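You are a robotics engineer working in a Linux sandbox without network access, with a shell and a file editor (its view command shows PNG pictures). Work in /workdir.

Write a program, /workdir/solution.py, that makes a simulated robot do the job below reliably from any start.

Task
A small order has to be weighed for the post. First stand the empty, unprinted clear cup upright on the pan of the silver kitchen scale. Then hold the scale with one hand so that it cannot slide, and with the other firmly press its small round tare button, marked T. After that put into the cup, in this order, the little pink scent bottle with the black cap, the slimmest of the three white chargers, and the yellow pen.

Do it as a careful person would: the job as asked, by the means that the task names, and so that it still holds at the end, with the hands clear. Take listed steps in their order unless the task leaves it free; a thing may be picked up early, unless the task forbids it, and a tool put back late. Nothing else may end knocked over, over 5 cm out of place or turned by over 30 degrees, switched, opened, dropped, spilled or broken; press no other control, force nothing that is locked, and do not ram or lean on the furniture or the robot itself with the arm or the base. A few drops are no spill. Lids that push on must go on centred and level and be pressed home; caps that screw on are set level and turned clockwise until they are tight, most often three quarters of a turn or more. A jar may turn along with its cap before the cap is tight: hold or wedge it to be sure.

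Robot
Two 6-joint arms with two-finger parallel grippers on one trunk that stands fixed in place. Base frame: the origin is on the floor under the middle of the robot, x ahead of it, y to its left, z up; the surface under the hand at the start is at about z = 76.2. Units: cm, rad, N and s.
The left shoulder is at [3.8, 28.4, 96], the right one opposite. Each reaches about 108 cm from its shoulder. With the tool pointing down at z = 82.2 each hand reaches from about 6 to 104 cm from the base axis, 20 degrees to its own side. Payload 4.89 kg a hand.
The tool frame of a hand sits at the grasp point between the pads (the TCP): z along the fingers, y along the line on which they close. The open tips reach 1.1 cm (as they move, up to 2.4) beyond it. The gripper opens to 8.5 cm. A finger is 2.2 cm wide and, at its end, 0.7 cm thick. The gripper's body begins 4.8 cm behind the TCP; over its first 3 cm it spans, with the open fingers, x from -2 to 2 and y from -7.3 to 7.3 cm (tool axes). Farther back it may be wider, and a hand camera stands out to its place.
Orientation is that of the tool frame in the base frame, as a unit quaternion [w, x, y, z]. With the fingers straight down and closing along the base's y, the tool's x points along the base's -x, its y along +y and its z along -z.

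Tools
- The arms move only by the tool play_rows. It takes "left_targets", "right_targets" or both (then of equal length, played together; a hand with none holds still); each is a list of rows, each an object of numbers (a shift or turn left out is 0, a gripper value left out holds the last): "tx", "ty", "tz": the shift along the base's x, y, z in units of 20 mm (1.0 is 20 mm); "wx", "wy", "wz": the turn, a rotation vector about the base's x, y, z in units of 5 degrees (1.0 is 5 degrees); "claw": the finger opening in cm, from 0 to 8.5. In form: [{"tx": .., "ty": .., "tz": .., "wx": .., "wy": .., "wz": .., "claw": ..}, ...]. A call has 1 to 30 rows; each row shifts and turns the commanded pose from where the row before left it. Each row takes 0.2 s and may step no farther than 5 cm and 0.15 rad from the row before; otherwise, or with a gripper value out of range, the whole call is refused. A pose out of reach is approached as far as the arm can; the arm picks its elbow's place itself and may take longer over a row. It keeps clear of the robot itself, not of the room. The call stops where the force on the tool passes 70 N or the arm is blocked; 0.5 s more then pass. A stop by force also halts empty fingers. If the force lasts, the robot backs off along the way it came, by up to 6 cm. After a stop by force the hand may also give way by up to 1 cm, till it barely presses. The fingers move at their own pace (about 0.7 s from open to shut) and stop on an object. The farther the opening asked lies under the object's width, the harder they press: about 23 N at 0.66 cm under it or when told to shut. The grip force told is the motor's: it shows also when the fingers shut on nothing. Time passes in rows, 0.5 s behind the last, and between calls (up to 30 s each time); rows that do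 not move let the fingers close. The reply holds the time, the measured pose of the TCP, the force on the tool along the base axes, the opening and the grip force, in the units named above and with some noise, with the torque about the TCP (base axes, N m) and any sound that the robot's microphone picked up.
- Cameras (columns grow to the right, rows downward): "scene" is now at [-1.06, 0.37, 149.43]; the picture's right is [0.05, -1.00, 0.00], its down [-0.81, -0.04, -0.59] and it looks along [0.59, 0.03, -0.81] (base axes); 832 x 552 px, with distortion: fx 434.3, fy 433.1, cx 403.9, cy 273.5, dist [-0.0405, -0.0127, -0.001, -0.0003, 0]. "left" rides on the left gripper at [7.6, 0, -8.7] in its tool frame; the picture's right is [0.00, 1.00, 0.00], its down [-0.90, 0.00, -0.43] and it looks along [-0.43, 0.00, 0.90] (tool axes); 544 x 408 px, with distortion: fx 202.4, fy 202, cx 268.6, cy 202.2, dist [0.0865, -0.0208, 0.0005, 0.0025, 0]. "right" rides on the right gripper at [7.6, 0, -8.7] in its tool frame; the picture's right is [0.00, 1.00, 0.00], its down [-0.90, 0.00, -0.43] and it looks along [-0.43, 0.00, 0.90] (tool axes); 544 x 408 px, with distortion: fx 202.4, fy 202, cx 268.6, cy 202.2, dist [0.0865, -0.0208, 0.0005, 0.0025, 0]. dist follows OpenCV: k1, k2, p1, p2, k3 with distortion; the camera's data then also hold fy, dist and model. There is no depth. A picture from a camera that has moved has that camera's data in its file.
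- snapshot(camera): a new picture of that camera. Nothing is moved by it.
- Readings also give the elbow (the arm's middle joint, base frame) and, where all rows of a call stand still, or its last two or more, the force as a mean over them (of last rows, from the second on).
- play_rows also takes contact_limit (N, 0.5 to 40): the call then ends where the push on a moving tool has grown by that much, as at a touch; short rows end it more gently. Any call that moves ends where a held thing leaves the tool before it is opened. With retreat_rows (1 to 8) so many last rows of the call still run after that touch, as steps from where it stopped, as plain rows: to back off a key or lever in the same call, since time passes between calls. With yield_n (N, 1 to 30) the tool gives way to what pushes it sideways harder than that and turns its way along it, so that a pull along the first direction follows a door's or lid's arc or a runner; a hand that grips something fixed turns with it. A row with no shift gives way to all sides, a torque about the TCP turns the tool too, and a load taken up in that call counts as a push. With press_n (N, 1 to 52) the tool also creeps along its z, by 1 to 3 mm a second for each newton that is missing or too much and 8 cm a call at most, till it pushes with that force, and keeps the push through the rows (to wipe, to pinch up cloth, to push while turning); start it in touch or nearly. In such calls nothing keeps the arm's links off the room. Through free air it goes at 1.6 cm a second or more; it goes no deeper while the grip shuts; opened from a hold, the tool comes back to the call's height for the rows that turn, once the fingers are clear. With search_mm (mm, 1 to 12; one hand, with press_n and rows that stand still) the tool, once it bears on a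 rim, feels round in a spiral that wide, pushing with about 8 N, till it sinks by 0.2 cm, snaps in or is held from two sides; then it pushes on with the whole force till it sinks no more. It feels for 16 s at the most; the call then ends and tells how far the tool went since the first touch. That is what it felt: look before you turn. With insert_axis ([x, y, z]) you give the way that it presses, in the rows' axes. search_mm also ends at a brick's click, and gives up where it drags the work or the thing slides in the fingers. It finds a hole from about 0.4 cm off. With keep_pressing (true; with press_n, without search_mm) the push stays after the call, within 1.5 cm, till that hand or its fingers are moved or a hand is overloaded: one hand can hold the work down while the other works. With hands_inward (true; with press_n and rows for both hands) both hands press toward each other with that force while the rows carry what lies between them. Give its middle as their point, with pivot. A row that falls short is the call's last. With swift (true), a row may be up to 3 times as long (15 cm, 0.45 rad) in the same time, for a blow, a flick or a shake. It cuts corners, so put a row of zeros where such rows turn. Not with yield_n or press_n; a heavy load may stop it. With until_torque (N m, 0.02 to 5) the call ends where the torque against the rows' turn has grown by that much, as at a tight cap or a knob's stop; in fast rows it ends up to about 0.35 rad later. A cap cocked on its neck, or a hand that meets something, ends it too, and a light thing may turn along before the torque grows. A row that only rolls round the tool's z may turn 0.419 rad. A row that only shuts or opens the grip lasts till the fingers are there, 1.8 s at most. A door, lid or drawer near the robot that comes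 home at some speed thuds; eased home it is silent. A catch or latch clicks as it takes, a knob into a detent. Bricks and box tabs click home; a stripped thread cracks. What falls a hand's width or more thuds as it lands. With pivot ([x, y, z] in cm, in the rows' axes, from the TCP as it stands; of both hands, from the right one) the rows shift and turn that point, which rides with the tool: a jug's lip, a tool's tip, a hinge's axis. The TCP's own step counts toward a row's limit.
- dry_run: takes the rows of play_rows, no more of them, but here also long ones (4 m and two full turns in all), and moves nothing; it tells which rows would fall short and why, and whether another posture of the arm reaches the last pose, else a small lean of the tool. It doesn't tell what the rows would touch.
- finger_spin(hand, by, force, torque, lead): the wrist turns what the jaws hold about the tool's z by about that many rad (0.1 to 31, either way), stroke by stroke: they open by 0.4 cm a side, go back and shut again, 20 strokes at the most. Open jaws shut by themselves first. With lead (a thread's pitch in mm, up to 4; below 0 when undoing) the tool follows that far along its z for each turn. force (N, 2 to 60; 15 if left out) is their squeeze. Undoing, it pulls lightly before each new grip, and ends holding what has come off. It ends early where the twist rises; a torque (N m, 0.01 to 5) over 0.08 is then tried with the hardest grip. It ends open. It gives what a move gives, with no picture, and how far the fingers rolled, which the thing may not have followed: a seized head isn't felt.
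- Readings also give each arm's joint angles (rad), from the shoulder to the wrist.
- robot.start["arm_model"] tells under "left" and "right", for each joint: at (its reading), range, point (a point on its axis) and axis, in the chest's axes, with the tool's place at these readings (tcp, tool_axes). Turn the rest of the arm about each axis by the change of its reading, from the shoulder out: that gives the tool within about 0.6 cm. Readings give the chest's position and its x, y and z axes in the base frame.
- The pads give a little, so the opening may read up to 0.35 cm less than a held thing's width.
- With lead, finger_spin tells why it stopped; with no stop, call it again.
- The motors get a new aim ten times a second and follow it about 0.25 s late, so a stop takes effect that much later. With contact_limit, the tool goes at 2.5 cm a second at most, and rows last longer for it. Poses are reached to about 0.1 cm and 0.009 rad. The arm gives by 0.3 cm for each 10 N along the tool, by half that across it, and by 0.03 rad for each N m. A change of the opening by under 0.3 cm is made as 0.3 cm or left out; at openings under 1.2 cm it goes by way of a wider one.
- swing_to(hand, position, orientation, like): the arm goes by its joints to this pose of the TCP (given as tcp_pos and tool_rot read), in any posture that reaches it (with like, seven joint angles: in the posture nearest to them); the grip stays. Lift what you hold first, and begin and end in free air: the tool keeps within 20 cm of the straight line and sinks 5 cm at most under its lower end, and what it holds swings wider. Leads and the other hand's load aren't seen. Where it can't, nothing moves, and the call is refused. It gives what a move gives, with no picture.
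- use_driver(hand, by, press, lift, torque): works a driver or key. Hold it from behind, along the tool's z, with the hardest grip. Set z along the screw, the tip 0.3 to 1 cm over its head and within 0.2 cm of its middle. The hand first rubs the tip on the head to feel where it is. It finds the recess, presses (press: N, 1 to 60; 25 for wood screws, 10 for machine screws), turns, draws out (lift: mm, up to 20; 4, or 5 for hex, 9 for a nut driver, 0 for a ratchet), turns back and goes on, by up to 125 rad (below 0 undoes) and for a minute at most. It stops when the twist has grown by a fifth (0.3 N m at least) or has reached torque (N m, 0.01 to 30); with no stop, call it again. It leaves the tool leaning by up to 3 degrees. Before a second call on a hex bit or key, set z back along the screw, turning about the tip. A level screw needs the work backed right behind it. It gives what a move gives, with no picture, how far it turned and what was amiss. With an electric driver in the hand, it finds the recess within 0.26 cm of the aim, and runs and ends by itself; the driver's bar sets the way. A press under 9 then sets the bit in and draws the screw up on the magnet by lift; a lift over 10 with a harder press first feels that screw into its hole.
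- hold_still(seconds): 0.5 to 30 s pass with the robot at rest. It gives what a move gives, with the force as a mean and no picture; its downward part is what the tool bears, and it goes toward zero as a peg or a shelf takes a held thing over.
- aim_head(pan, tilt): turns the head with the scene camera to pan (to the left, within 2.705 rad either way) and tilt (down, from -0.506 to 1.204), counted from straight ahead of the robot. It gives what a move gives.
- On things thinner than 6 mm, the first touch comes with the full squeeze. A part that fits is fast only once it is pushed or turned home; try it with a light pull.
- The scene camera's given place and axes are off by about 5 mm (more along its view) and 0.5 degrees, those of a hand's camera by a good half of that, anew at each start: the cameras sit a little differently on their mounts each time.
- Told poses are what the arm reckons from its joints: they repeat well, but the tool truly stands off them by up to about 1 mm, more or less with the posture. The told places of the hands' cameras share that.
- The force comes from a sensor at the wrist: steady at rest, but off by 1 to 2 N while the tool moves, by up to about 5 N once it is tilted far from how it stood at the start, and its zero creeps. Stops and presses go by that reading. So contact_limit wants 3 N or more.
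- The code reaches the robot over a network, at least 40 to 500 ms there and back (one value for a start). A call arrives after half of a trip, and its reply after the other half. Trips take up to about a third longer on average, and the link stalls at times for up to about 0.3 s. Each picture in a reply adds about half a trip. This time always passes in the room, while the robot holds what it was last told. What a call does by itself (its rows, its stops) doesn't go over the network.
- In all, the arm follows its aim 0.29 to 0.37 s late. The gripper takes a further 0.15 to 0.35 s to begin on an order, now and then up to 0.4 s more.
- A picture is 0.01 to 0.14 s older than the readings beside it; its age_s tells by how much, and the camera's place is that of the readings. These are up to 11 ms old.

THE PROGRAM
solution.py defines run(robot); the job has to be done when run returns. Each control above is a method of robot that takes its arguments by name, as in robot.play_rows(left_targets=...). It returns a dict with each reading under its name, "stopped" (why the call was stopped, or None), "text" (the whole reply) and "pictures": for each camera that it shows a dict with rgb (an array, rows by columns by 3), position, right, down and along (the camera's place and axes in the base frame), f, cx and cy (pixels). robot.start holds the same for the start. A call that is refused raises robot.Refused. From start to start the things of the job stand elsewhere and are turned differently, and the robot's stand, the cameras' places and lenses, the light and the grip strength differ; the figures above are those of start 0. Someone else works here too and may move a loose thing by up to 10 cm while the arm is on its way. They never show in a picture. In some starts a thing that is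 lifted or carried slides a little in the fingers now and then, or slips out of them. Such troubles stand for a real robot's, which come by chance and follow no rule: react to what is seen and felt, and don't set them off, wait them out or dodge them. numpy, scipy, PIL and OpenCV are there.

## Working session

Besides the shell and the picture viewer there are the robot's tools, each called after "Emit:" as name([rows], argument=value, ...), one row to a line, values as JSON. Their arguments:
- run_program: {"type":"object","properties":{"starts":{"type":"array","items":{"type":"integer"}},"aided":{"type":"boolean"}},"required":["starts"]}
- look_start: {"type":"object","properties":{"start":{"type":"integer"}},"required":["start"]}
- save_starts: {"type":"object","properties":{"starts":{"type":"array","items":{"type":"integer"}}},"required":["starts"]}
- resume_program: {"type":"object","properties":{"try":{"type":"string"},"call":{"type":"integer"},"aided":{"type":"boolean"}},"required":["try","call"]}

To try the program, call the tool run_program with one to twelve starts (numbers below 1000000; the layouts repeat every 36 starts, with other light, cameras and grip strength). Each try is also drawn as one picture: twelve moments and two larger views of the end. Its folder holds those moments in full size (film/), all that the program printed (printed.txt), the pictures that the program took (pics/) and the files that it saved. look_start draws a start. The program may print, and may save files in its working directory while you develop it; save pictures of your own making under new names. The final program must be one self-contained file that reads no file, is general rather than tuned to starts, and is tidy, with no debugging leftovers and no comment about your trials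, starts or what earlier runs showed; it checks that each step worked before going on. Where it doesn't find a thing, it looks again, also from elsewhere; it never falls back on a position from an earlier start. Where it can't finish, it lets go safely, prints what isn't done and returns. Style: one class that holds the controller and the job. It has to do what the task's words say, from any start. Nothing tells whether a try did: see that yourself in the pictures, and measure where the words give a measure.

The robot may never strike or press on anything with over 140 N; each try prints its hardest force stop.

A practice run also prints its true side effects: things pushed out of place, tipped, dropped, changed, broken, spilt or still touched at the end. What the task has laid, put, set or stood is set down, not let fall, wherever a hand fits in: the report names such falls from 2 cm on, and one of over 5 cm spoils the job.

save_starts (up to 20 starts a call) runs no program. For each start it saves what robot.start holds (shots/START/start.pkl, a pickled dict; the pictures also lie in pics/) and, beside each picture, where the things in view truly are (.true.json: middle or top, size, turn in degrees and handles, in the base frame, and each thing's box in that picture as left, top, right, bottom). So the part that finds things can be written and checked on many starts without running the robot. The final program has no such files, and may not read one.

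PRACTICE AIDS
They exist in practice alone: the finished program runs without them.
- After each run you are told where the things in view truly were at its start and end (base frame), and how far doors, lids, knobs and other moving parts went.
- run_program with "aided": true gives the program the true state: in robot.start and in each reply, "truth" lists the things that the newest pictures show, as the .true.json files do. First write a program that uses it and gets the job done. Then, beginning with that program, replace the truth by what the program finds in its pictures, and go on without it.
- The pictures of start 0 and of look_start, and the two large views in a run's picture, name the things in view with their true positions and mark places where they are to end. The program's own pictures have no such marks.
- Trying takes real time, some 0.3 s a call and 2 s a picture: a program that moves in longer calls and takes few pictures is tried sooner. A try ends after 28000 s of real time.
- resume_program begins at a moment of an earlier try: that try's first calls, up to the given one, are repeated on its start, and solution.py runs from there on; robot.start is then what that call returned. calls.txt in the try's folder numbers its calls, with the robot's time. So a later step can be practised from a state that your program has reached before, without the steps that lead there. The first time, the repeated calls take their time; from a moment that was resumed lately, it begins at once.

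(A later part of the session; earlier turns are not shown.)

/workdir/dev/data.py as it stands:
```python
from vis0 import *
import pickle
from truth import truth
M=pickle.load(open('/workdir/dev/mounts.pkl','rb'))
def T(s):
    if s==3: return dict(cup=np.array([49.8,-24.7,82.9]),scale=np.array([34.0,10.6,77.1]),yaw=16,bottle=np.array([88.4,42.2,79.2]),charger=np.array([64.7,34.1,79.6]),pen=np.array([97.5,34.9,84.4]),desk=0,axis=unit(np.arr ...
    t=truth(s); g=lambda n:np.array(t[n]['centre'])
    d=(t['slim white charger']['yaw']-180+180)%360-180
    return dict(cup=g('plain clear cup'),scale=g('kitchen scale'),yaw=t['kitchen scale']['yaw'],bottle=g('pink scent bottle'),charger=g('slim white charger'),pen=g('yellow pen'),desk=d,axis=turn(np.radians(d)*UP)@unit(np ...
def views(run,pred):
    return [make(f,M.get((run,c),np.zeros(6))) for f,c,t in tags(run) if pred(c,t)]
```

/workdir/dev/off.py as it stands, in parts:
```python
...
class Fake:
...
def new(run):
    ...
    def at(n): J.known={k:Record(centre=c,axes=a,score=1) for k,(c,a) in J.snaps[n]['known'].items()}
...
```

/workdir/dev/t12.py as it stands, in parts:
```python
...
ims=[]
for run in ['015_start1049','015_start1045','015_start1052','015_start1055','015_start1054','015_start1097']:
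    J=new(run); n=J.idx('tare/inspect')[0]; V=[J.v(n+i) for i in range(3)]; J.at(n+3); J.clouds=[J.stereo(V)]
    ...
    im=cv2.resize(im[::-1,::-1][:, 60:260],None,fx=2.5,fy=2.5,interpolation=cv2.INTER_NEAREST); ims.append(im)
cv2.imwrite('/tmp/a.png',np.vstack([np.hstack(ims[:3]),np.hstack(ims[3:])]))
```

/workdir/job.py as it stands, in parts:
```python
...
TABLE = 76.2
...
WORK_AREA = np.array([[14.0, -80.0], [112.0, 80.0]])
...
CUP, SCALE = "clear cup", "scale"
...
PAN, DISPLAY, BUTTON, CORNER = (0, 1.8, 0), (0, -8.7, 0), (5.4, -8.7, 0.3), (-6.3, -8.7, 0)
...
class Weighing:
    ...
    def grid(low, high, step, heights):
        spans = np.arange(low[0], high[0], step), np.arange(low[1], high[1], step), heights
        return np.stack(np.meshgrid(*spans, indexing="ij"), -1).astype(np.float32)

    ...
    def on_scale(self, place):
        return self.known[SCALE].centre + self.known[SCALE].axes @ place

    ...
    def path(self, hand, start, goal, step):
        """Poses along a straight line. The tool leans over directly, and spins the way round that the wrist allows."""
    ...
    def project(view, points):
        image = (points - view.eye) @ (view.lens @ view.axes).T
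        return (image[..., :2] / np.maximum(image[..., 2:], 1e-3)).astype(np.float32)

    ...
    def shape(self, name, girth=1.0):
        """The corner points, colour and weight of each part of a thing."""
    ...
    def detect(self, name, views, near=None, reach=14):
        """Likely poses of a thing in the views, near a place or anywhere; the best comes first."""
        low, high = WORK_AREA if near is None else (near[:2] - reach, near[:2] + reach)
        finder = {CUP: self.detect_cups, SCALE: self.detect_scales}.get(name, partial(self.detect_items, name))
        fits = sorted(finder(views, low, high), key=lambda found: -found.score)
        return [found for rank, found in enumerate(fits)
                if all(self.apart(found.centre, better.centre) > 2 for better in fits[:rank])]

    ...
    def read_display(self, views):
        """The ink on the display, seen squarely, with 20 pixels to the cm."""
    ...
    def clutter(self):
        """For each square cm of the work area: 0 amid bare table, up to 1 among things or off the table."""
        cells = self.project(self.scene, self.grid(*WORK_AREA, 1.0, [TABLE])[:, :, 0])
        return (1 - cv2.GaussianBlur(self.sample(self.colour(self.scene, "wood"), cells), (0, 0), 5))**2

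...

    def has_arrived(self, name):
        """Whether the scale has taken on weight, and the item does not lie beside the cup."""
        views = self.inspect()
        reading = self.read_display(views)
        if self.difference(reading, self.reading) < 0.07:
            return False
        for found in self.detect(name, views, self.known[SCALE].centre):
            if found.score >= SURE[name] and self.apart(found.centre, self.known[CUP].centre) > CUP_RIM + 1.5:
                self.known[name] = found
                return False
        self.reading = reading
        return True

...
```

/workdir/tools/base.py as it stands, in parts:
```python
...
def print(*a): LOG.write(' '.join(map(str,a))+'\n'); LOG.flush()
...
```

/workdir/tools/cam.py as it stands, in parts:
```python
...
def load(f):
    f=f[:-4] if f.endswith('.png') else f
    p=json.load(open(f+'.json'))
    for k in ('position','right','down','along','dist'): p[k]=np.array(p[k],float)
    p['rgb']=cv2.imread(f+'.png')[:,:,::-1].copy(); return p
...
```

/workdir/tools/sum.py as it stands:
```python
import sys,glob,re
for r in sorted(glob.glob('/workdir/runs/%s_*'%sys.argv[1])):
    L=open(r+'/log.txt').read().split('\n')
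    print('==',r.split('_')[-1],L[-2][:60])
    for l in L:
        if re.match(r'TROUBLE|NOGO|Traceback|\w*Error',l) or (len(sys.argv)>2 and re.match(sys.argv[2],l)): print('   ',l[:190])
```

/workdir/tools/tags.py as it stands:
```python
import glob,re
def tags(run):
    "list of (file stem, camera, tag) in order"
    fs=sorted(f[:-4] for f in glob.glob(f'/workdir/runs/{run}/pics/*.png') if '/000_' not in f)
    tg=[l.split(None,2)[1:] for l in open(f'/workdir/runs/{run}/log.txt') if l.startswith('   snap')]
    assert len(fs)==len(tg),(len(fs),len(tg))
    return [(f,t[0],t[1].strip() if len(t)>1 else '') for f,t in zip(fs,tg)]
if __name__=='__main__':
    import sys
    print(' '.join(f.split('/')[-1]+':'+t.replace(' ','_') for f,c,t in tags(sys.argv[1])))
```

```bash
cd /workdir; python tools/sum.py 019 'DISPLAY|PRESS' | cut -c1-130; 
```

```text
== start1049 END t 411.0 cpu 121.23
    DISPLAY max 0.37 width 3.85 diff 
    PRESS left 14 [36.85 18.32 80.61] [-2.7 0.3 13.6] [0.5 0.2 -0.8] None
    PRESS right 22 [25.54 16.71 80.62] [-2.2 0.6 13.4] [0.6 -4.5 21.5] None
    DISPLAY max 0.37 width 2.8 diff 
    DISPLAY max 0.38 width 3.95 diff 0.61
    DISPLAY max 0.42 width 3.75 diff 0.14
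    DISPLAY max 0.39 width 3.95 diff 0.11
== start1056 END t 695.1 cpu 286.62
    DISPLAY max 0.25 width 1.0 diff 
    PRESS left 14 [23.53 3.68 80.61] [-2.3 2.2 12.1] [-0.2 0.5 0.5] None
    PRESS right 22 [20.79 -7.76 80.57] [-2.9 2.2 15.3] [-0.1 -1.6 21.3] None
    DISPLAY max 0.22 width 0.95 diff 
    DISPLAY max 0.24 width 1.05 diff 0.56
    DISPLAY max 0.26 width 1.0 diff 0.05
    TROUBLE RuntimeError('the slim white charger is not in the cup')
    DISPLAY max 0.25 width 1.0 diff 0.04
    TROUBLE LookupError('the slim white charger is nowhere to be seen')
== start1058 END t 509.6 cpu 120.95
    TROUBLE RuntimeError('the cup has moved')
    DISPLAY max 0.33 width 3.85 diff 
    PRESS right 14 [36.57 -4.85 80.61] [0.6 -0.5 -0.4] [-1.6 -2.3 13.9] None
    PRESS left 22 [46.91 -0.0 80.61] [-3.8 2.7 21.2] [-0.6 -2.1 13.2] None
    DISPLAY max 0.33 width 2.9 diff 
    DISPLAY max 0.32 width 4.05 diff 0.56
    DISPLAY max 0.37 width 3.75 diff 0.16
    DISPLAY max 0.31 width 4.0 diff 0.11
== start1059 END t 662.5 cpu 151.07
    DISPLAY max 0.41 width 3.85 diff 
    TROUBLE RuntimeError('the scale has moved')
    TROUBLE RuntimeError('the scale has moved')
    TROUBLE RuntimeError('the scale has moved')
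    PRESS right 14 [45.39 7.58 80.58] [-0.2 0.2 0.1] [-3.1 -2.3 13.1] None
    PRESS left 22 [34.1 9.24 80.64] [-1.7 0.6 20.9] [-3.0 -2.6 15.2] None
    DISPLAY max 0.38 width 2.85 diff 
    DISPLAY max 0.43 width 3.95 diff 0.63
    DISPLAY max 0.42 width 3.8 diff 0.15
    DISPLAY max 0.41 width 4.0 diff 0.12
== start1060 END t 419.9 cpu 128.36
    TROUBLE RuntimeError('the cup has moved')
    DISPLAY max 0.39 width 3.85 diff 
    PRESS left 14 [33.73 0.46 80.6] [-1.6 4.4 12.6] [-0.1 0.2 -0.1] None
    PRESS right 22 [45.18 1.7 80.59] [-1.5 5.2 14.7] [-4.9 -3.5 21.4] None
    DISPLAY max 0.35 width 2.9 diff 
    DISPLAY max 0.36 width 4.0 diff 0.65
    DISPLAY max 0.41 width 3.9 diff 0.17
    DISPLAY max 0.44 width 3.95 diff 0.14
== start1062 END t 519.4 cpu 147.89
    DISPLAY max 0.36 width 3.8 diff 
    PRESS left 14 [28.51 1.92 80.68] [0.5 1.3 13.8] [-0.2 0.4 0.2] None
    PRESS right 22 [39.29 -1.95 80.59] [1.7 1.0 13.3] [-5.6 -2.2 22.9] None
    DISPLAY max 0.35 width 2.75 diff 
    DISPLAY max 0.35 width 3.95 diff 0.63
    TROUBLE RuntimeError('the slim white charger slipped out of the fingers')
    DISPLAY max 0.34 width 3.9 diff 0.02
    DISPLAY max 0.37 width 3.7 diff 0.14
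    DISPLAY max 0.36 width 3.35 diff 0.09
== start1063 END t 520.9 cpu 137.49
    TROUBLE RuntimeError('the cup has moved')
    DISPLAY max 0.31 width 3.9 diff 
    PRESS left 14 [33.01 26.66 80.59] [-5.2 -1.1 15.1] [0.0 0.4 -0.4] None
    PRESS right 22 [24.89 18.08 80.63] [-4.5 -0.9 14.5] [-0.6 -3.1 20.2] None
    DISPLAY max 0.31 width 2.9 diff 
    DISPLAY max 0.31 width 3.95 diff 0.62
    DISPLAY max 0.36 width 3.85 diff 0.14
    DISPLAY max 0.32 width 3.95 diff 0.1
== start1064 END t 468.4 cpu 140.63
    DISPLAY max 0.22 width 3.75 diff 
    PRESS left 14 [22.78 -12.26 80.61] [0.3 3.9 12.1] [-0.3 -0.5 0.1] None
    PRESS right 22 [34.69 -12.87 80.62] [0.5 4.9 15.0] [-5.1 -3.1 22.1] None
    DISPLAY max 0.23 width 2.45 diff 
    DISPLAY max 0.2 width 3.6 diff 0.48
    DISPLAY max 0.24 width 3.8 diff 0.13
    DISPLAY max 0.22 width 2.8 diff 0.07
    TROUBLE RuntimeError('the yellow pen is not in the cup')
    DISPLAY max 0.24 width 3.25 diff 0.07
== start1065 END t 857.8 cpu 322.54
    DISPLAY max 0.57 width 3.85 diff 
    PRESS right 14 [42.08 -2.66 80.6] [-0.4 -0.9 0.7] [-2.7 -2.6 14.3] None
    PRESS left 22 [38.85 8.45 80.59] [-4.8 1.1 22.9] [-1.9 -2.4 13.5] None
    DISPLAY max 0.6 width 2.8 diff 
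    DISPLAY max 0.62 width 3.9 diff 0.7
    TROUBLE RuntimeError('the slim white charger slipped out of the fingers')
    DISPLAY max 0.56 width 3.95 diff 0.02
    TROUBLE RuntimeError('the cup is not where it was')
    TROUBLE LookupError('the clear cup is nowhere to be seen')
== start1066 END t 490.1 cpu 146.26
    DISPLAY max 0.22 width 4.0 diff 
    PRESS right 14 [29.56 -14.16 80.56] [0.2 -0.1 0.0] [-3.2 -0.3 12.5] None
    PRESS left 22 [39.8 -9.88 80.6] [-4.0 4.6 22.5] [-2.7 -0.8 15.0] None
    DISPLAY max 0.25 width 2.8 diff 
    DISPLAY max 0.26 width 3.95 diff 0.53
    TROUBLE RuntimeError('the fingers did not shut on the slim white charger')
    DISPLAY max 0.25 width 3.8 diff 0.16
    DISPLAY max 0.24 width 4.0 diff 0.11
== start1067 END t 459.5 cpu 121.66
    DISPLAY max 0.62 width 3.9 diff 
    PRESS left 14 [21.05 4.74 80.62] [-0.9 2.3 13.5] [-0.2 -0.1 0.2] None
    PRESS right 22 [31.09 -1.56 80.61] [0.1 2.4 13.4] [-3.8 -2.5 21.5] None
    DISPLAY max 0.54 width 2.85 diff 
    DISPLAY max 0.57 width 4.05 diff 0.7
    DISPLAY max 0.62 width 3.95 diff 0.2
    DISPLAY max 0.7 width 4.0 diff 0.16
== start1068 END t 429.2 cpu 116.47
    DISPLAY max 0.66 width 3.85 diff 
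    PRESS right 14 [43.51 -5.05 80.66] [-0.3 -0.2 0.8] [-2.4 -0.7 13.1] None
    PRESS left 22 [44.97 6.42 80.65] [-4.5 0.9 20.2] [-1.8 -0.4 14.7] None
    DISPLAY max 0.7 width 2.8 diff 
    DISPLAY max 0.68 width 3.95 diff 0.66
    DISPLAY max 0.7 width 3.75 diff 0.19
    DISPLAY max 0.68 width 4.0 diff 0.18
```

```bash
cd /workdir; awk '/STEP put the slim/{f=1} f' runs/019_start1065/log.txt | grep -v 'snap' | cut -c1-200 | sed -n 1,75p
```

```text
STEP put the slim white charger into the cup
go l [48.0 52.0 112.0] [0.0 0.0 -1.0] e0.04 F [0.3 -0.3 0.0] w 8.52 t 245.3 
      TRUTH pink scent bottle [83.4 37.2 79.2] -> [30.5 0.9 81.5] -45.0 30
DETECT slim white charger 12 0.78 [60.43 29.12 79.77] [-1.0 -0.0 0.04] | 0.62 [93.4 66.98 82.22] [0.02 -1.0 -0.07]
go l [57.24 24.74 105.0] [0.11 -0.02 -0.99] e0.08 F [-0.6 0.5 0.7] w 8.52 t 257.2 
go l [58.62 30.58 105.0] [0.11 -0.03 -0.99] e0.14 F [-1.0 -0.1 0.6] w 8.52 t 258.4 
go l [53.06 28.81 105.0] [0.12 -0.03 -0.99] e0.04 F [0.9 1.0 0.4] w 8.52 t 259.7 
DETECT slim white charger 3 0.84 [60.45 29.09 79.69] [-1.0 0.01 -0.0] | 0.37 [59.35 19.59 80.82] [0.13 0.99 -0.06]
GRASP slim white charger 0.84 [60.45 29.09 79.69] [-1.0 0.01 -0.0] -> [59.65 29.1 80.99] z [0.0 0.0 -1.0] y [-1.0 0.01 0.0] w 6.0 cost 3.18
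go l [59.65 29.1 105.0] [-0.0 -0.0 -1.0] e0.07 F [-0.6 0.7 0.7] w 7.12 t 272.9 
go l [59.65 29.1 92.99] [0.0 0.0 -1.0] e0.08 F [-0.3 0.2 0.9] w 7.12 t 274.6 
go l [59.65 29.1 85.49] [0.0 0.0 -1.0] e0.02 F [0.2 -0.2 0.7] w 7.12 t 276.3 
HOVER 0.82 [60.37 29.12 79.86]
go l [59.57 29.12 84.65] [0.0 0.0 -1.0] e0.07 F [-0.2 0.3 0.7] w 7.12 t 277.7 
go l [59.57 29.12 81.15] [0.0 0.0 -1.0] e0.08 F [0.2 -0.2 0.4] w 7.12 t 279.8 
grip left 0 6.0 30.5 [0.3, -0.2, 0.8]
go l [59.49 29.13 85.21] [0.0 0.0 -1.0] e0.02 F [0.0 0.4 -0.4] w 6.0 t 283.7 
RELEASE [-1.25 0.81 1.97] z [-0.0 -0.0 -1.0] spot [-1.3 0.75] fall 12.26
go l [59.5 29.12 89.45] [0.0 0.0 -1.0] e0.05 F [0.0 0.1 0.0] w 6.0 t 285.4 
go l [32.32 15.12 97.25] [0.0 0.0 -1.0] e0.13 F [0.4 0.8 -0.1] w 6.0 t 288.4 
go l [29.14 1.12 97.25] [-0.0 0.0 -1.0] e6.57 F [0.9 -0.2 0.1] w 0.8 t 291.0 stopped in row 10 (left hand): the held thing left the tool; the commanded pose is now the measured one
TROUBLE RuntimeError('the slim white charger slipped out of the fingers')
go r [48.0 -52.0 112.0] [0.0 -0.0 -1.0] e0.03 F [0.1 0.9 0.4] w 0.0 t 291.9 
go l [30.63 7.52 105.0] [0.0 0.0 -1.0] e0.03 F [-0.3 1.0 -0.3] w 0.0 t 293.2 
go l [48.0 52.0 112.0] [-0.01 0.0 -1.0] e0.08 F [-0.4 0.5 0.0] w 0.0 t 296.5 
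STEP put the slim white charger into the cup
go l [35.57 1.11 105.0] [0.05 -0.06 -1.0] e0.09 F [-0.5 0.9 0.1] w 8.52 t 300.3 
go l [40.06 5.09 105.0] [0.04 -0.05 -1.0] e0.03 F [-0.3 1.0 0.3] w 8.52 t 301.5 
go l [34.5 6.84 105.0] [0.05 -0.05 -1.0] e0.06 F [-0.2 -0.2 0.2] w 8.52 t 302.7 
DETECT scale 3 0.89 [31.94 0.85 78.0] [-0.29 0.96 0.0] | 0.54 [58.9 -12.17 78.0] [-1.0 -0.01 0.0]
DETECT clear cup 3 0.52 [30.37 0.3 91.48]  | 0.10 [37.97 -7.07 91.31]  | 0.10 [30.59 5.17 91.64] 
DISPLAY max 0.56 width 3.95 diff 0.02
go l [48.0 52.0 112.0] [0.0 -0.01 -1.0] e0.11 F [-0.4 0.8 -0.4] w 8.52 t 311.3 
      TRUTH slim white charger [59.7 29.1 79.6] -> [23.7 14.8 77.5] 67.0 90
go l [26.85 4.21 105.0] [0.01 0.01 -1.0] e0.13 F [-0.1 0.8 0.7] w 8.52 t 315.8 
go l [31.73 7.69 105.0] [-0.01 -0.01 -1.0] e0.08 F [-0.7 0.2 0.6] w 8.52 t 317.0 
go l [26.39 10.02 105.0] [0.0 0.0 -1.0] e0.07 F [0.2 -0.2 0.4] w 8.52 t 318.2 
DETECT slim white charger 3 0.78 [23.36 14.16 77.66] [0.39 0.92 0.01] | 0.08 [18.71 19.04 77.07] [-0.01 1.0 -0.0] | 0.07 [18.86 -3.01 80.71] [0.05 -1.0 -0.01]
GRASP slim white charger 0.78 [23.36 14.16 77.66] [0.39 0.92 0.01] -> [23.36 14.16 79.41] z [0.0 0.0 -1.0] y [0.92 -0.39 0.0] w 2.0 cost 1.77
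go l [23.36 14.16 105.0] [0.0 -0.0 -1.0] e0.11 F [-0.5 0.2 -0.2] w 3.08 t 330.8 
go l [23.36 14.16 91.41] [0.0 -0.0 -1.0] e0.04 F [-0.6 0.0 0.4] w 3.08 t 332.5 
go l [23.36 14.16 83.91] [0.0 -0.0 -1.0] e0.10 F [0.2 0.6 1.0] w 3.08 t 334.4 
HOVER 0.78 [23.37 14.11 77.52]
go l [23.37 14.11 82.91] [0.0 -0.0 -1.0] e0.04 F [-0.5 1.0 0.7] w 3.08 t 336.0 
go l [23.37 14.11 79.41] [0.0 -0.0 -1.0] e0.04 F [0.0 0.3 0.3] w 3.08 t 338.1 
grip left 0 2.0 31.0 [-0.1, 0.3, 0.6]
go l [23.33 14.1 83.4] [0.0 -0.0 -1.0] e0.03 F [0.0 0.5 -0.2] w 2.0 t 341.1 
RELEASE [0.0 -0.03 -2.94] z [-0.0 -0.0 -1.0] spot [-0.69 0.4] fall 6.83
go l [30.38 0.27 97.66] [-0.01 0.0 -1.0] e0.11 F [0.0 1.0 -0.3] w 2.0 t 344.8 
TRACK clear cup inf 0.52 [30.37 0.3 91.48]
TRACK clear cup inf 0.52 [30.37 0.3 91.48]
TROUBLE RuntimeError('the cup is not where it was')
go l [32.55 -11.12 97.72] [-0.01 0.0 -1.0] e0.03 F [-0.3 0.5 0.0] w 2.0 t 347.0 
go l [34.71 -16.44 97.72] [-0.01 -0.0 -1.0] e0.07 F [0.3 1.0 0.4] w 2.0 t 348.1 
go l [34.69 -16.38 76.2] [-0.01 -0.01 -1.0] e6.58 F [0.3 0.8 0.3] w 2.0 t 355.1 touch
grip left 4.0 4.0 0.0 [-0.4, 0.3, 0.4]
go l [34.67 -16.44 88.8] [-0.01 -0.01 -1.0] e0.07 F [0.1 0.5 -0.2] w 4.0 t 358.4 
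go r [48.0 -52.0 112.0] [0.0 -0.0 -1.0] e0.02 F [-0.1 0.0 0.1] w 0.0 t 359.3 
go l [34.73 -16.44 105.0] [-0.0 -0.01 -1.0] e0.05 F [-0.3 0.5 -0.1] w 4.0 t 361.2 
go l [48.0 52.0 112.0] [-0.0 -0.0 -1.0] e0.04 F [-0.7 -0.1 0.0] w 4.0 t 365.6 
STEP put the slim white charger into the cup
go l [35.58 1.14 105.0] [0.05 -0.04 -1.0] e0.07 F [-0.6 1.1 0.7] w 8.52 t 369.3 
go l [40.07 5.12 105.0] [0.05 -0.06 -1.0] e0.04 F [-0.7 0.4 0.3] w 8.52 t 370.5 
go l [34.51 6.87 105.0] [0.05 -0.05 -1.0] e0.09 F [-0.3 -0.4 0.1] w 8.52 t 371.7 
DETECT scale 3 0.90 [31.93 0.84 78.0] [-0.29 0.96 0.0] | 0.50 [56.55 -12.14 78.0] [-1.0 0.02 0.0]
DETECT clear cup 3 0.16 [37.45 -7.07 89.64]  | 0.11 [31.25 -7.44 91.4]  | 0.10 [32.69 3.47 91.41] 
go l [27.42 -4.56 105.0] [0.02 -0.03 -1.0] e0.11 F [-0.2 0.6 -0.1] w 8.52 t 379.4 
go l [32.6 -1.53 105.0] [0.02 -0.03 -1.0] e0.12 F [-0.2 0.2 0.1] w 8.52 t 380.6 
go l [27.49 1.27 105.0] [0.02 -0.03 -1.0] e0.13 F [0.3 0.3 0.2] w 8.52 t 381.9 
DETECT clear cup 3 0.16 [38.26 -7.06 89.62]  | 0.15 [42.15 -6.17 89.55]  | 0.14 [26.2 11.97 89.61] 
go l [31.24 -5.32 105.0] [0.03 -0.01 -1.0] e0.03 F [0.0 1.0 0.4] w 8.52 t 389.3 
go l [33.26 0.33 105.0] [0.03 -0.02 -1.0] e0.07 F [0.2 0.1 1.0] w 8.52 t 390.5 
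go l [27.54 -0.81 105.0] [0.04 -0.0 -1.0] e0.02 F [-0.1 0.5 0.6] w 8.52 t 391.8 
DETECT clear cup 3 0.17 [22.32 10.59 89.79]  | 0.16 [41.31 -7.89 91.53]  | 0.15 [35.86 -7.05 91.03] 
go l [24.99 -1.53 105.0] [-0.01 -0.04 -1.0] e0.12 F [0.0 -0.4 -0.1] w 8.52 t 400.0 
```

```bash
cd /workdir/dev; export OMP_NUM_THREADS=1 OPENBLAS_NUM_THREADS=1; cat > t13.py <<'EOF'
from off import *
rows=[]
for run in sys.argv[1:]:
    J=new(run); ims=[]
    for ink in J.inks[:6]:
        ims.append(cv2.resize(np.clip(ink.T[::-1]/0.45*255,0,255).astype(np.uint8),None,fx=1.5,fy=1.5)[...,None].repeat(3,2))
    ims+= [ims[0]*0]*(6-len(ims))
    n=J.idx('has_arrived')[3]; J.at(n+3) if n+3<len(J.snaps) else J.at(n)
    for i in range(3):
        v=J.v(n+i); patch=J.grid((-4.15,-1.55),(4.16,1.56),0.05,[0])[:,:,0]+DISPLAY; s=J.known[SCALE]
        im=cv2.remap(v.rgb,J.project(v,s.centre+patch@s.axes.T),None,cv2.INTER_CUBIC).transpose(1,0,2)[::-1,:,::-1]
        ims.append(cv2.resize(im,ims[0].shape[1::-1]))
    rows.append(np.hstack(ims))
cv2.imwrite('/tmp/a.png',np.vstack(rows))
EOF
python t13.py 019_start1049 019_start1056 019_start1058 019_start1059 019_start1060 019_start1062 019_start1063 019_start1064 019_start1066 019_start1067 019_start1068; cd ..; awk '/STEP tare/{f=1} /STEP put/{f=0} f' runs/019_start1059/log.txt | grep -E 'TRACK|DETECT scale|TROUBLE|TRUTH|88\.' | cut -c1-200
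```

```text
DETECT scale 3 0.89 [38.16 -0.1 78.0] [-0.99 0.13 0.0] | 0.59 [32.08 26.71 78.0] [-0.01 1.0 0.0]
go r [45.63 7.68 88.6] [-0.41 -0.0 -0.91] e0.12 F [-0.1 -0.2 -0.5] w 0.0 t 164.7 
DETECT scale 1 0.71 [35.18 -2.47 78.0] [-0.12 -0.99 -0.0] | 0.26 [40.05 0.46 78.0] [1.0 0.05 0.0] | 0.22 [42.02 -6.03 78.0] [-0.99 -0.11 -0.0]
TRACK scale 18.03 0.71 [35.18 -2.47 78.0]
TROUBLE RuntimeError('the scale has moved')
DETECT scale 3 0.90 [38.45 0.03 78.0] [-0.99 0.12 0.0] | 0.32 [10.15 -9.06 78.0] [-0.46 -0.89 -0.0]
DETECT scale 3 0.88 [38.17 -0.11 78.0] [-0.99 0.14 0.0] | 0.59 [32.14 26.68 78.0] [0.0 1.0 0.0] | 0.35 [32.45 31.08 78.0] [-0.81 0.59 0.0]
go r [45.66 7.65 88.6] [-0.41 0.0 -0.91] e0.04 F [-0.2 0.1 -0.3] w 0.0 t 224.9 
DETECT scale 1 0.70 [35.18 -2.45 78.0] [-0.12 -0.99 -0.0] | 0.27 [40.08 0.43 78.0] [1.0 0.05 0.0] | 0.21 [40.49 -5.01 78.0] [-1.0 -0.07 -0.0]
TRACK scale 18.03 0.7 [35.18 -2.45 78.0]
TROUBLE RuntimeError('the scale has moved')
DETECT scale 3 0.90 [38.45 0.03 78.0] [-0.99 0.13 0.0] | 0.32 [9.98 -12.61 78.0] [-0.17 -0.99 -0.0]
DETECT scale 3 0.89 [38.16 -0.1 78.0] [-0.99 0.14 0.0] | 0.59 [32.17 26.72 78.0] [-0.01 1.0 0.0] | 0.35 [31.92 29.82 78.0] [-0.78 0.63 0.0]
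go r [45.64 7.67 88.6] [-0.41 0.0 -0.91] e0.09 F [-0.4 0.1 -0.4] w 0.0 t 284.3 
DETECT scale 1 0.71 [35.18 -2.45 78.0] [-0.13 -0.99 -0.0] | 0.28 [39.91 0.1 78.0] [-1.0 0.0 -0.0] | 0.23 [41.28 -6.7 78.0] [-0.99 -0.11 -0.0]
TRACK scale 18.0 0.71 [35.18 -2.45 78.0]
go r [45.68 7.65 97.94] [-0.41 0.0 -0.91] e0.08 F [-0.2 -0.2 -0.3] w 0.0 t 288.5 
TROUBLE RuntimeError('the scale has moved')
DETECT scale 3 0.90 [38.45 0.04 78.0] [-0.99 0.12 0.0] | 0.42 [9.25 -14.5 78.0] [0.0 -1.0 -0.0]
DETECT scale 3 0.88 [38.17 -0.1 78.0] [-0.99 0.13 0.0] | 0.57 [34.64 29.2 78.0] [-1.0 -0.01 0.0]
go r [45.64 7.69 88.6] [-0.41 -0.0 -0.91] e0.05 F [0.4 -0.2 -0.4] w 0.0 t 346.2 
DETECT scale 1 0.70 [35.21 -2.44 78.0] [-0.13 -0.99 -0.0] | 0.25 [40.87 -1.37 78.0] [-0.97 -0.23 -0.0] | 0.22 [40.95 -5.36 78.0] [-0.99 -0.12 -0.0]
TRACK scale 0.36 0.65 [37.99 -0.3 78.0]
go l [33.66 9.04 88.9] [0.31 -0.26 -0.91] e0.06 F [-0.2 -1.1 -0.4] w 0.0 t 361.7 
DETECT scale 1 0.73 [38.35 -0.1 78.0] [-0.99 0.13 0.0]
TRACK scale 0.5 0.73 [38.35 -0.1 78.0]
go l [35.82 5.13 105.0] [0.02 -0.01 -1.0] e0.13 F [0.7 -0.4 -0.2] w 8.53 t 388.8 
DETECT scale 3 0.89 [38.17 -0.09 78.0] [-0.99 0.14 0.0] | 0.59 [32.06 26.69 78.0] [-0.0 1.0 0.0]
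```

View /tmp/a.png

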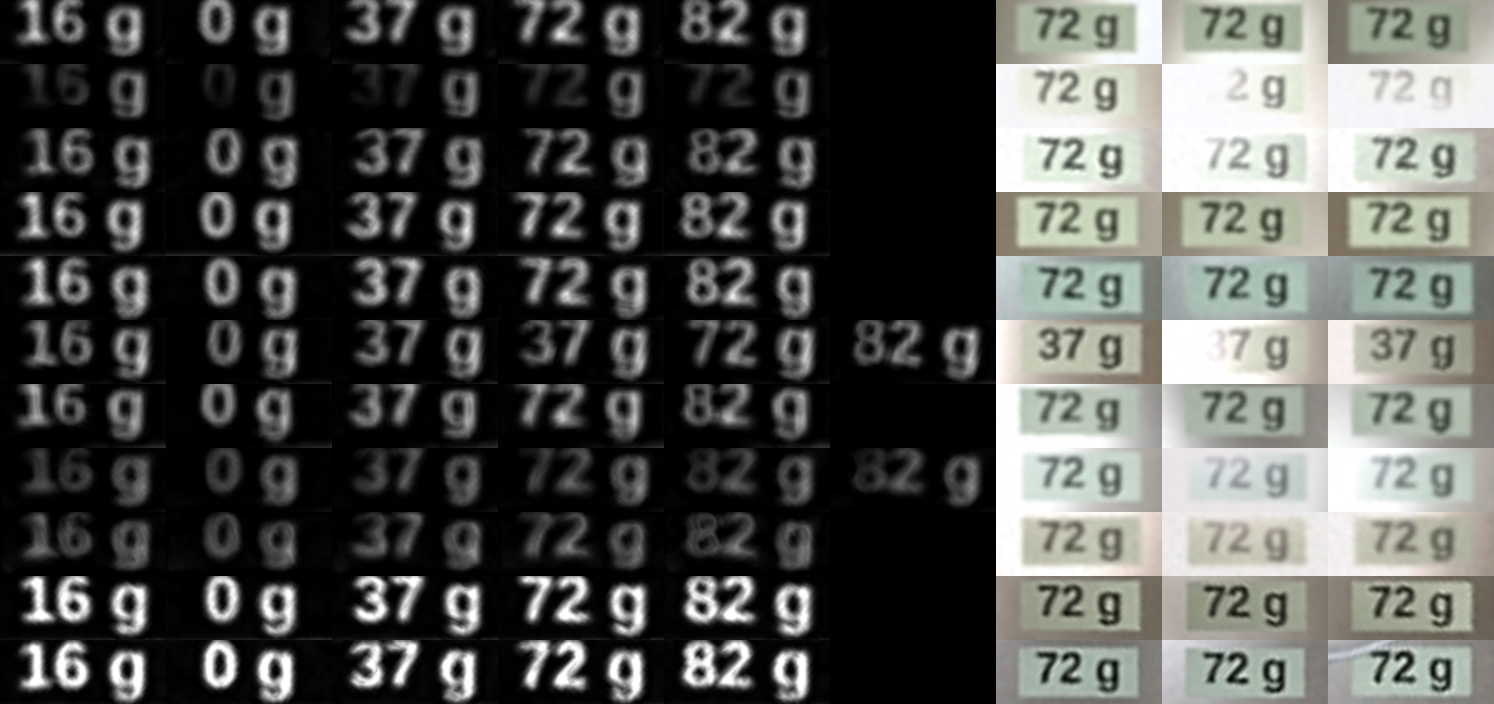

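```bash
cd /workdir; awk '/STEP put the slim/{f=1} /STEP put the yel/{f=0} f' runs/019_start1066/log.txt | grep -vE 'snap' | cut -c1-200 | sed -n 4,42p; echo; for s in 1062; do awk '/STEP put the slim/{f=1} /STEP put the yel/{f=0} f' runs/019_start$s/log.txt | grep -vE 'snap' | cut -c1-200 | grep -E 'GRASP|TRUTH|grip|held|RELEASE|DETECT sl'; done
cd dev; export OMP_NUM_THREADS=1 OPENBLAS_NUM_THREADS=1; cat > t14.py <<'EOF'
from off import *
ims=[]
for run in ['019_start1065','019_start1063','015_start1097']:
    J=new(run); n=J.idx('pick/overview')[1]; J.scene=J.v(n)
    cells=J.project(J.scene,J.grid(*WORK_AREA,.25,[TABLE])[:,:,0]); top=cv2.remap(J.scene.rgb,cells,None,cv2.INTER_LINEAR)[::-1,::-1,::-1]
    c=cv2.resize((J.clutter()*255).astype(np.uint8)[::-1,::-1],top.shape[1::-1])[...,None].repeat(3,2)
    ims.append(np.hstack([top,c]))
cv2.imwrite('/tmp/a.png',np.vstack(ims))
EOF
python t14.py
```

```text
DETECT slim white charger 12 0.67 [60.48 24.1 80.43] [-1.0 0.02 0.01] | 0.65 [93.26 61.66 82.67] [0.04 -1.0 -0.07] | 0.65 [91.88 58.78 84.4] [0.03 1.0 0.07]
go l [56.77 20.05 105.0] [0.12 -0.04 -0.99] e0.06 F [0.3 0.6 -0.3] w 8.53 t 262.7 
go l [58.65 25.75 105.0] [0.13 -0.04 -0.99] e0.09 F [0.2 -0.2 -0.2] w 8.53 t 264.2 
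go l [52.96 24.46 105.0] [0.12 -0.04 -0.99] e0.06 F [0.7 0.4 0.0] w 8.5 t 265.8 
DETECT slim white charger 3 0.83 [60.59 24.13 79.93] [-1.0 0.01 -0.0] | 0.36 [59.55 14.56 80.82] [0.14 0.98 -0.1]
GRASP slim white charger 0.83 [60.59 24.13 79.93] [-1.0 0.01 -0.0] -> [59.79 24.14 81.23] z [0.0 0.0 -1.0] y [1.0 -0.01 0.0] w 6.0 cost 4.16
go l [59.79 24.14 105.0] [0.0 0.01 -1.0] e0.08 F [0.0 0.5 0.0] w 7.13 t 280.1 
go l [59.79 24.14 93.23] [-0.0 -0.0 -1.0] e0.10 F [0.0 0.3 0.4] w 7.13 t 281.6 
go l [59.79 24.14 85.73] [-0.0 -0.0 -1.0] e0.08 F [0.4 0.3 0.1] w 7.09 t 283.6 
HOVER 0.69 [60.5 24.09 80.28]
go l [59.7 24.1 85.08] [0.0 -0.0 -1.0] e0.08 F [0.3 0.5 0.6] w 7.09 t 285.1 
go l [59.7 24.1 81.58] [-0.0 -0.0 -1.0] e0.09 F [0.4 0.3 0.5] w 7.13 t 287.3 
grip left 0 4.72 34.1 [-2.5, 0.5, 6.5]
grip left 7.1 7.13 0.1 [0.5, 0.3, 0.2]
go l [59.79 24.14 93.23] [-0.0 -0.0 -1.0] e0.25 F [0.2 0.4 -0.3] w 7.13 t 294.8 
TROUBLE RuntimeError('the fingers did not shut on the slim white charger')
go r [48.0 -52.0 112.0] [0.0 0.0 -1.0] e0.08 F [0.3 -0.2 0.1] w 8.53 t 295.7 
go l [59.88 24.14 105.0] [-0.0 -0.0 -1.0] e0.14 F [0.3 0.3 -0.5] w 7.13 t 297.4 
go l [48.0 52.0 112.0] [0.0 -0.01 -1.0] e0.10 F [0.6 -0.1 0.0] w 7.13 t 301.0 
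STEP put the slim white charger into the cup
      TRUTH slim white charger [59.7 24.1 79.6] -> [58.4 24.1 79.6] -180.0 0
go l [56.75 20.07 105.0] [0.12 -0.04 -0.99] e0.16 F [0.2 0.1 -0.1] w 8.53 t 304.9 
go l [58.62 25.77 105.0] [0.13 -0.04 -0.99] e0.18 F [0.2 0.1 -0.3] w 8.53 t 307.1 
go l [52.93 24.48 105.0] [0.13 -0.04 -0.99] e0.09 F [0.7 0.3 -0.6] w 8.53 t 308.5 
DETECT slim white charger 3 0.64 [59.49 24.15 79.73] [-1.0 0.01 -0.0] | 0.57 [59.52 14.63 81.05] [0.14 0.99 -0.06]
go l [59.25 18.68 105.0] [0.11 0.04 -0.99] e0.06 F [-0.1 0.6 0.1] w 8.53 t 322.6 
go l [57.05 24.26 105.0] [0.11 0.04 -0.99] e0.08 F [0.4 -0.3 -0.1] w 8.53 t 324.0 
go l [53.5 19.63 105.0] [0.11 0.05 -0.99] e0.03 F [0.6 0.5 0.2] w 8.53 t 325.4 
DETECT slim white charger 3 0.79 [59.36 24.33 79.94] [-1.0 -0.01 -0.0] | 0.34 [72.07 16.89 82.54] [-0.96 0.13 0.26]
go l [61.91 19.96 105.0] [0.1 0.05 -0.99] e0.11 F [-0.5 0.1 -0.1] w 8.53 t 339.8 
go l [61.91 19.96 96.2] [0.11 0.04 -0.99] e0.10 F [0.0 0.2 0.6] w 8.53 t 341.1 
go l [59.69 25.54 96.2] [0.11 0.04 -0.99] e0.03 F [0.4 0.5 0.0] w 8.53 t 342.7 
go l [56.15 20.9 96.2] [0.11 0.05 -0.99] e0.01 F [0.4 0.3 -0.4] w 8.53 t 344.1 
GRASP slim white charger 0.78 [59.37 24.37 79.77] [-1.0 0.0 0.0] -> [58.57 24.37 81.07] z [0.0 0.0 -1.0] y [1.0 -0.0 0.0] w 6.0 cost 1.43
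go l [56.16 20.91 105.0] [0.11 0.04 -0.99] e0.05 F [0.1 0.0 -0.1] w 8.53 t 351.6 
go l [58.57 24.37 105.0] [-0.0 0.0 -1.0] e0.04 F [-0.2 0.2 -0.2] w 7.13 t 355.7 
go l [58.57 24.37 93.07] [0.0 0.0 -1.0] e0.12 F [0.2 0.3 0.8] w 7.13 t 357.5 
go l [58.57 24.37 85.57] [0.0 0.0 -1.0] e0.12 F [0.1 0.2 0.2] w 7.13 t 359.4 
HOVER 0.4 [59.39 24.41 79.67]

      TRUTH pink scent bottle [88.4 37.2 79.2] -> [37.5 10.1 81.5] 9.0 33
DETECT slim white charger 12 0.79 [65.53 29.19 79.96] [-1.0 0.0 0.02] | 0.45 [89.13 61.87 80.36] [-0.67 -0.71 0.22] | 0.36 [97.03 64.08 83.96] [-0.11 0.99 -0.0]
DETECT slim white charger 3 0.83 [65.51 29.19 79.9] [-1.0 0.01 0.0] | 0.38 [64.58 19.57 80.58] [0.14 0.98 -0.11]
GRASP slim white charger 0.83 [65.51 29.14 79.79] [-1.0 0.01 0.0] -> [64.71 29.15 81.09] z [0.0 0.0 -1.0] y [-1.0 0.01 0.0] w 6.0 cost 2.41
grip left 0 6.0 34.4 [-0.5, -1.0, 0.1]
go l [64.76 29.13 85.04] [-0.0 -0.0 -1.0] e0.04 F [0.1 -0.2 -1.1] w 4.76 t 320.5 stopped in row 3 (left hand): the held thing left the tool; the commanded pose is now the measured one
DETECT slim white charger 3 0.83 [65.72 29.11 79.63] [-1.0 0.07 0.01] | 0.17 [72.93 25.65 81.79] [0.86 0.5 -0.04]
GRASP slim white charger 0.83 [65.59 29.12 79.77] [-1.0 0.06 0.0] -> [64.79 29.17 81.07] z [0.0 0.0 -1.0] y [-1.0 0.06 0.0] w 6.0 cost 3.78
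grip left 0 6.0 34.3 [0.2, 0.4, 0.4]
RELEASE [-1.29 0.73 1.91] z [-0.0 -0.0 -1.0] spot [-1.3 0.75] fall 12.24
grip left 6.8 6.79 0.0 [-0.4, 0.1, 0.3]
DETECT slim white charger 3 0.19 [33.04 17.59 78.11] [-0.46 -0.89 -0.0] | 0.17 [34.41 19.9 76.14] [1.0 0.03 -0.01]
```

View /tmp/a.png

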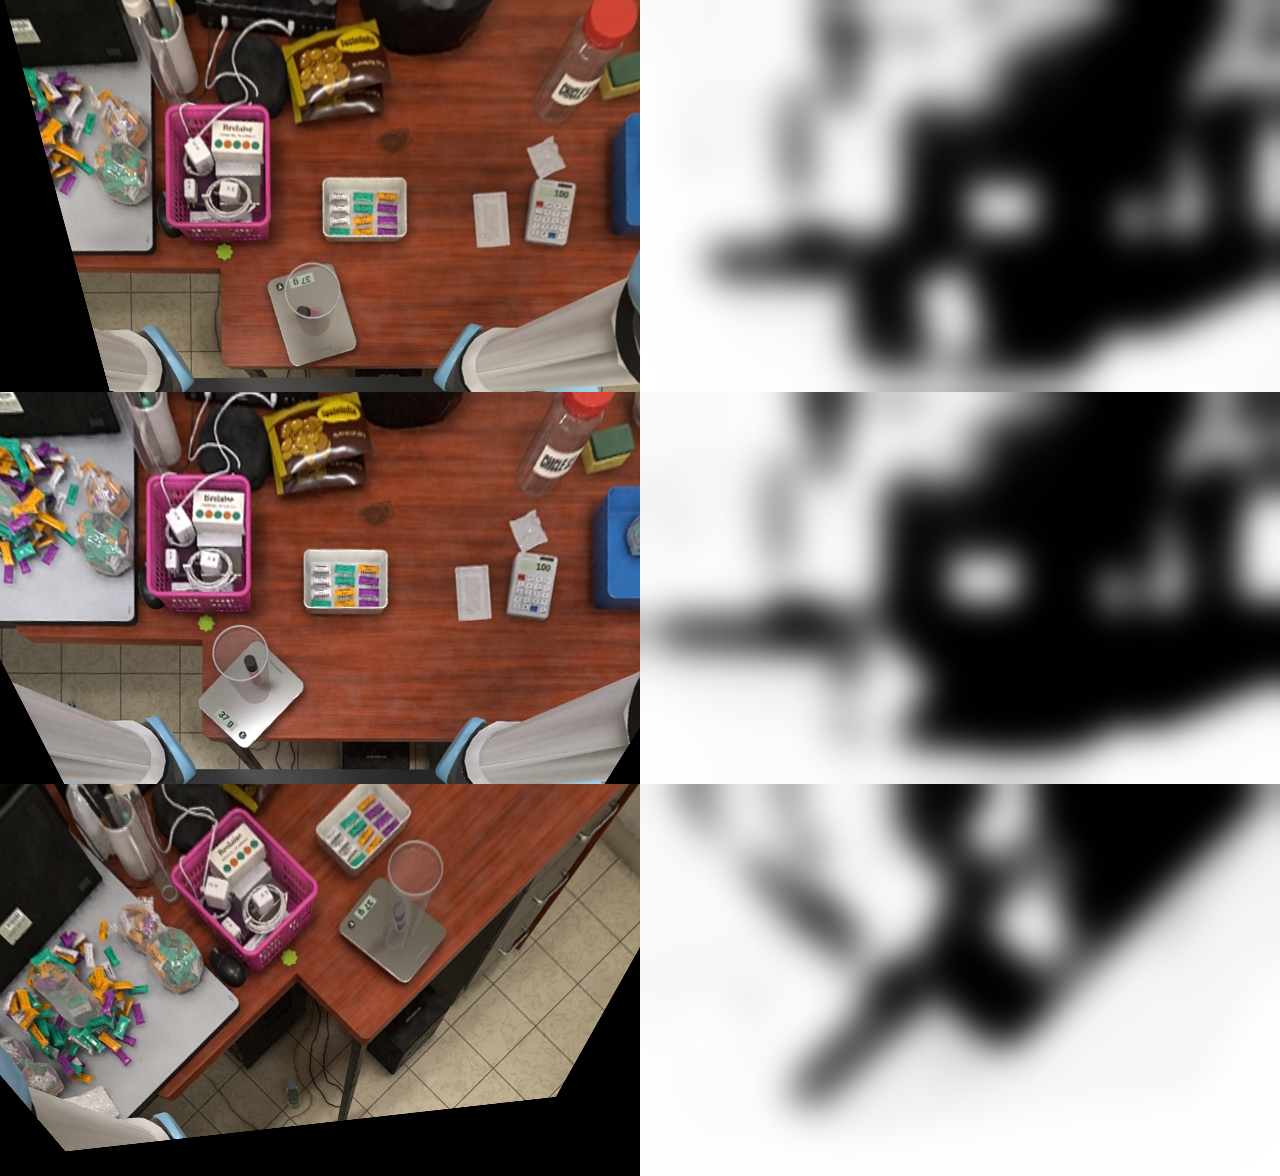

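```bash
cd /workdir/dev; export OMP_NUM_THREADS=1 OPENBLAS_NUM_THREADS=1; cat > t15.py <<'EOF'
from off import *
import os
out={}
for r in sorted(glob.glob('/workdir/runs/01[59]_*')):
    run=os.path.basename(r); J=new(run); I=J.idx('inspect/look_round'); I=[n for n in I if 'seek' not in J.snaps[n]['tag']]; L=[]
    for n in I[::3]:
        tr=J.snaps[min(n+3,len(J.snaps)-1)]['truth']; J.at(min(n+3,len(J.snaps)-1)); V=[J.v(n+i) for i in range(3)]
        f=J.detect(SCALE,V,J.on_scale(DISPLAY),20)[0]; J.known[SCALE]=f
        L.append((n,J.snaps[n]['tag'],[J.read_display([v]) for v in V]))
    out[run]=L
pickle.dump(out,open('inks.pkl','wb'))
rows=[]
for run,L in out.items():
    ims=[max(v,key=lambda i:i.sum()) for n,t,v in L[:9]]; ims=[np.clip(i.T[::-1]/i.max()*255,0,255).astype(np.uint8) for i in ims]; ims+=[ims[0]*0]*(9-len(ims)); rows.append(np.hstack(ims))
cv2.imwrite('/tmp/a.png',np.vstack(rows)); print(list(out))
EOF
time python t15.py
```

```text
Traceback (most recent call last):
  File "/workdir/dev/t15.py", line 14, in <module>
    ims=[max(v,key=lambda i:i.sum()) for n,t,v in L[:9]]; ims=[np.clip(i.T[::-1]/i.max()*255,0,255).astype(np.uint8) for i in ims]; ims+=[ims[0]*0]*(9-len(ims)); rows.append(np.hstack(ims))
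                                                                                                                                          ~~~^^^
IndexError: list index out of range

real	1m31.868s
user	1m32.367s
sys	0m0.771s
```

View /tmp/a.png

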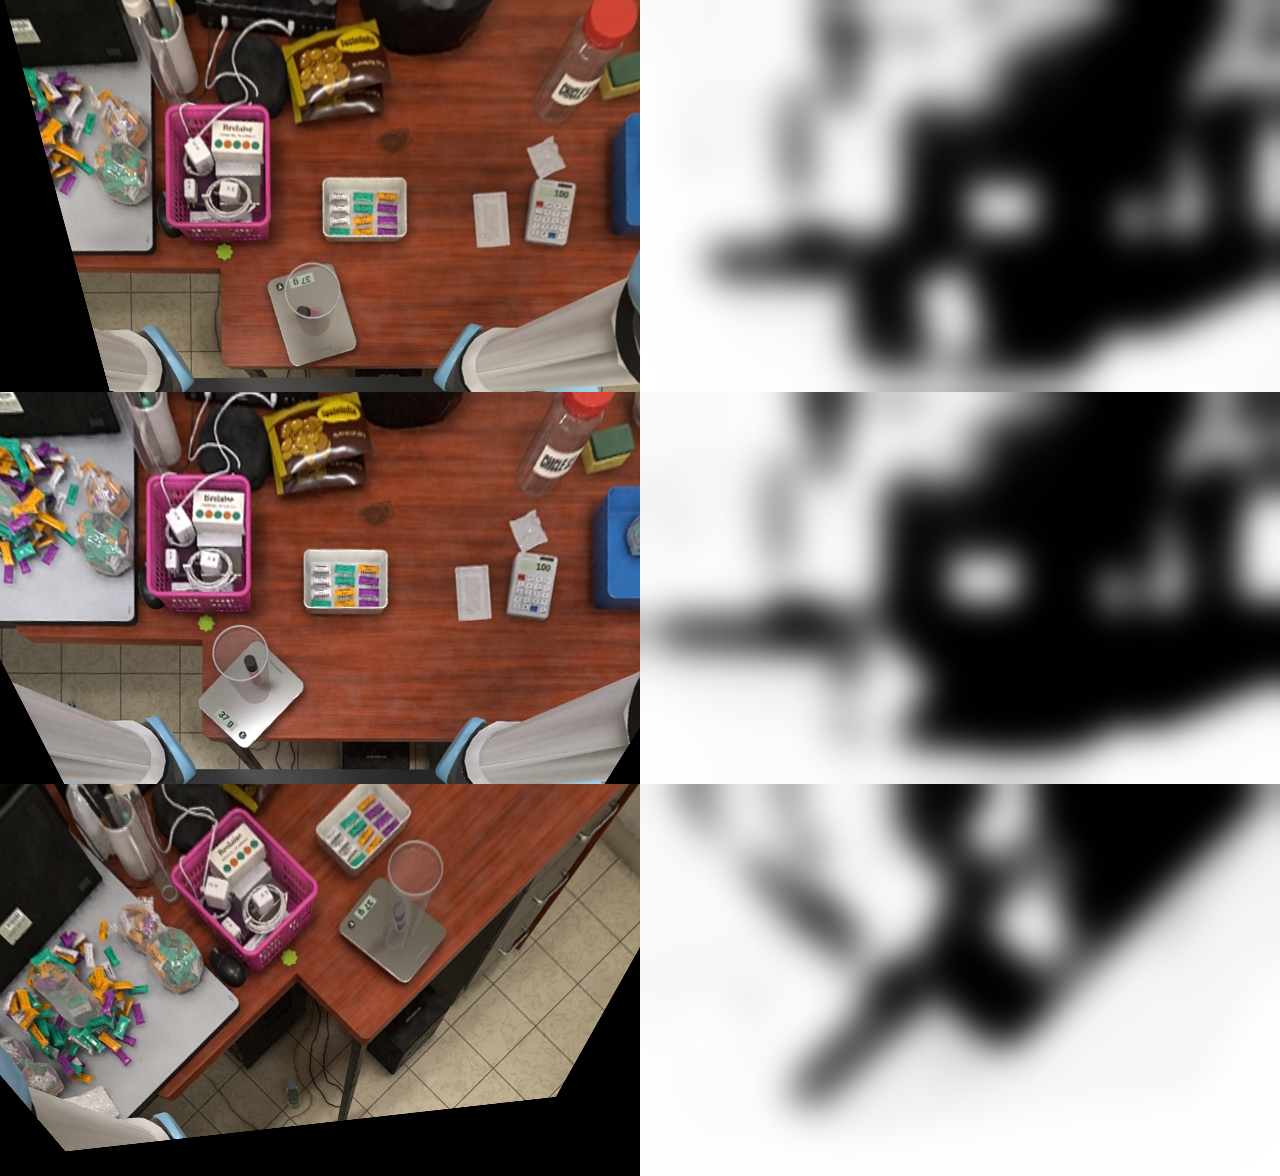

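```bash
cd /workdir/dev; export OMP_NUM_THREADS=1 OPENBLAS_NUM_THREADS=1; cat > t16.py <<'EOF'
from off import *
out={k:v for k,v in pickle.load(open('inks.pkl','rb')).items() if v}
rows=[]
for run,L in out.items():
    ims=[max(v,key=lambda i:i.sum()) for n,t,v in L[:9]]; ims=[np.clip(i.T[::-1]/i.max()*255,0,255).astype(np.uint8) for i in ims]; ims+=[ims[0]*0]*(10-len(ims)); r=np.hstack(ims); cv2.putText(r,run[:3]+run[-4:],(1010,25),0,.6,255); rows.append(r)
cv2.imwrite('/tmp/b.png',np.vstack(rows))
EOF
python t16.py && echo ok
```

```text
Traceback (most recent call last):
  File "/workdir/dev/t16.py", line 5, in <module>
    ims=[max(v,key=lambda i:i.sum()) for n,t,v in L[:9]]; ims=[np.clip(i.T[::-1]/i.max()*255,0,255).astype(np.uint8) for i in ims]; ims+=[ims[0]*0]*(10-len(ims)); r=np.hstack(ims); cv2.putText(r,run[:3]+run[-4:],(1010,25),0,.6,255); rows.append(r)
                                                                                                                                                                                     ~~~~~~~~~~~^^^^^^^^^^^^^^^^^^^^^^^^^^^^^^^^^^^^^^^
cv2.error: OpenCV(4.12.0) :-1: error: (-5:Bad argument) in function 'putText'
> Overload resolution failed:
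>  - Layout of the output array img is incompatible with cv::Mat
>  - Expected Ptr<cv::UMat> for argument 'img'
```

View /tmp/b.png

```text
The path /tmp/b.png does not exist. Please provide a valid path.
```

```bash
cd /workdir/dev; export OMP_NUM_THREADS=1 OPENBLAS_NUM_THREADS=1; sed -i 's/r=np.hstack(ims);/r=np.hstack(ims).copy();/' t16.py; python t16.py && echo ok
```

```text
ok
```

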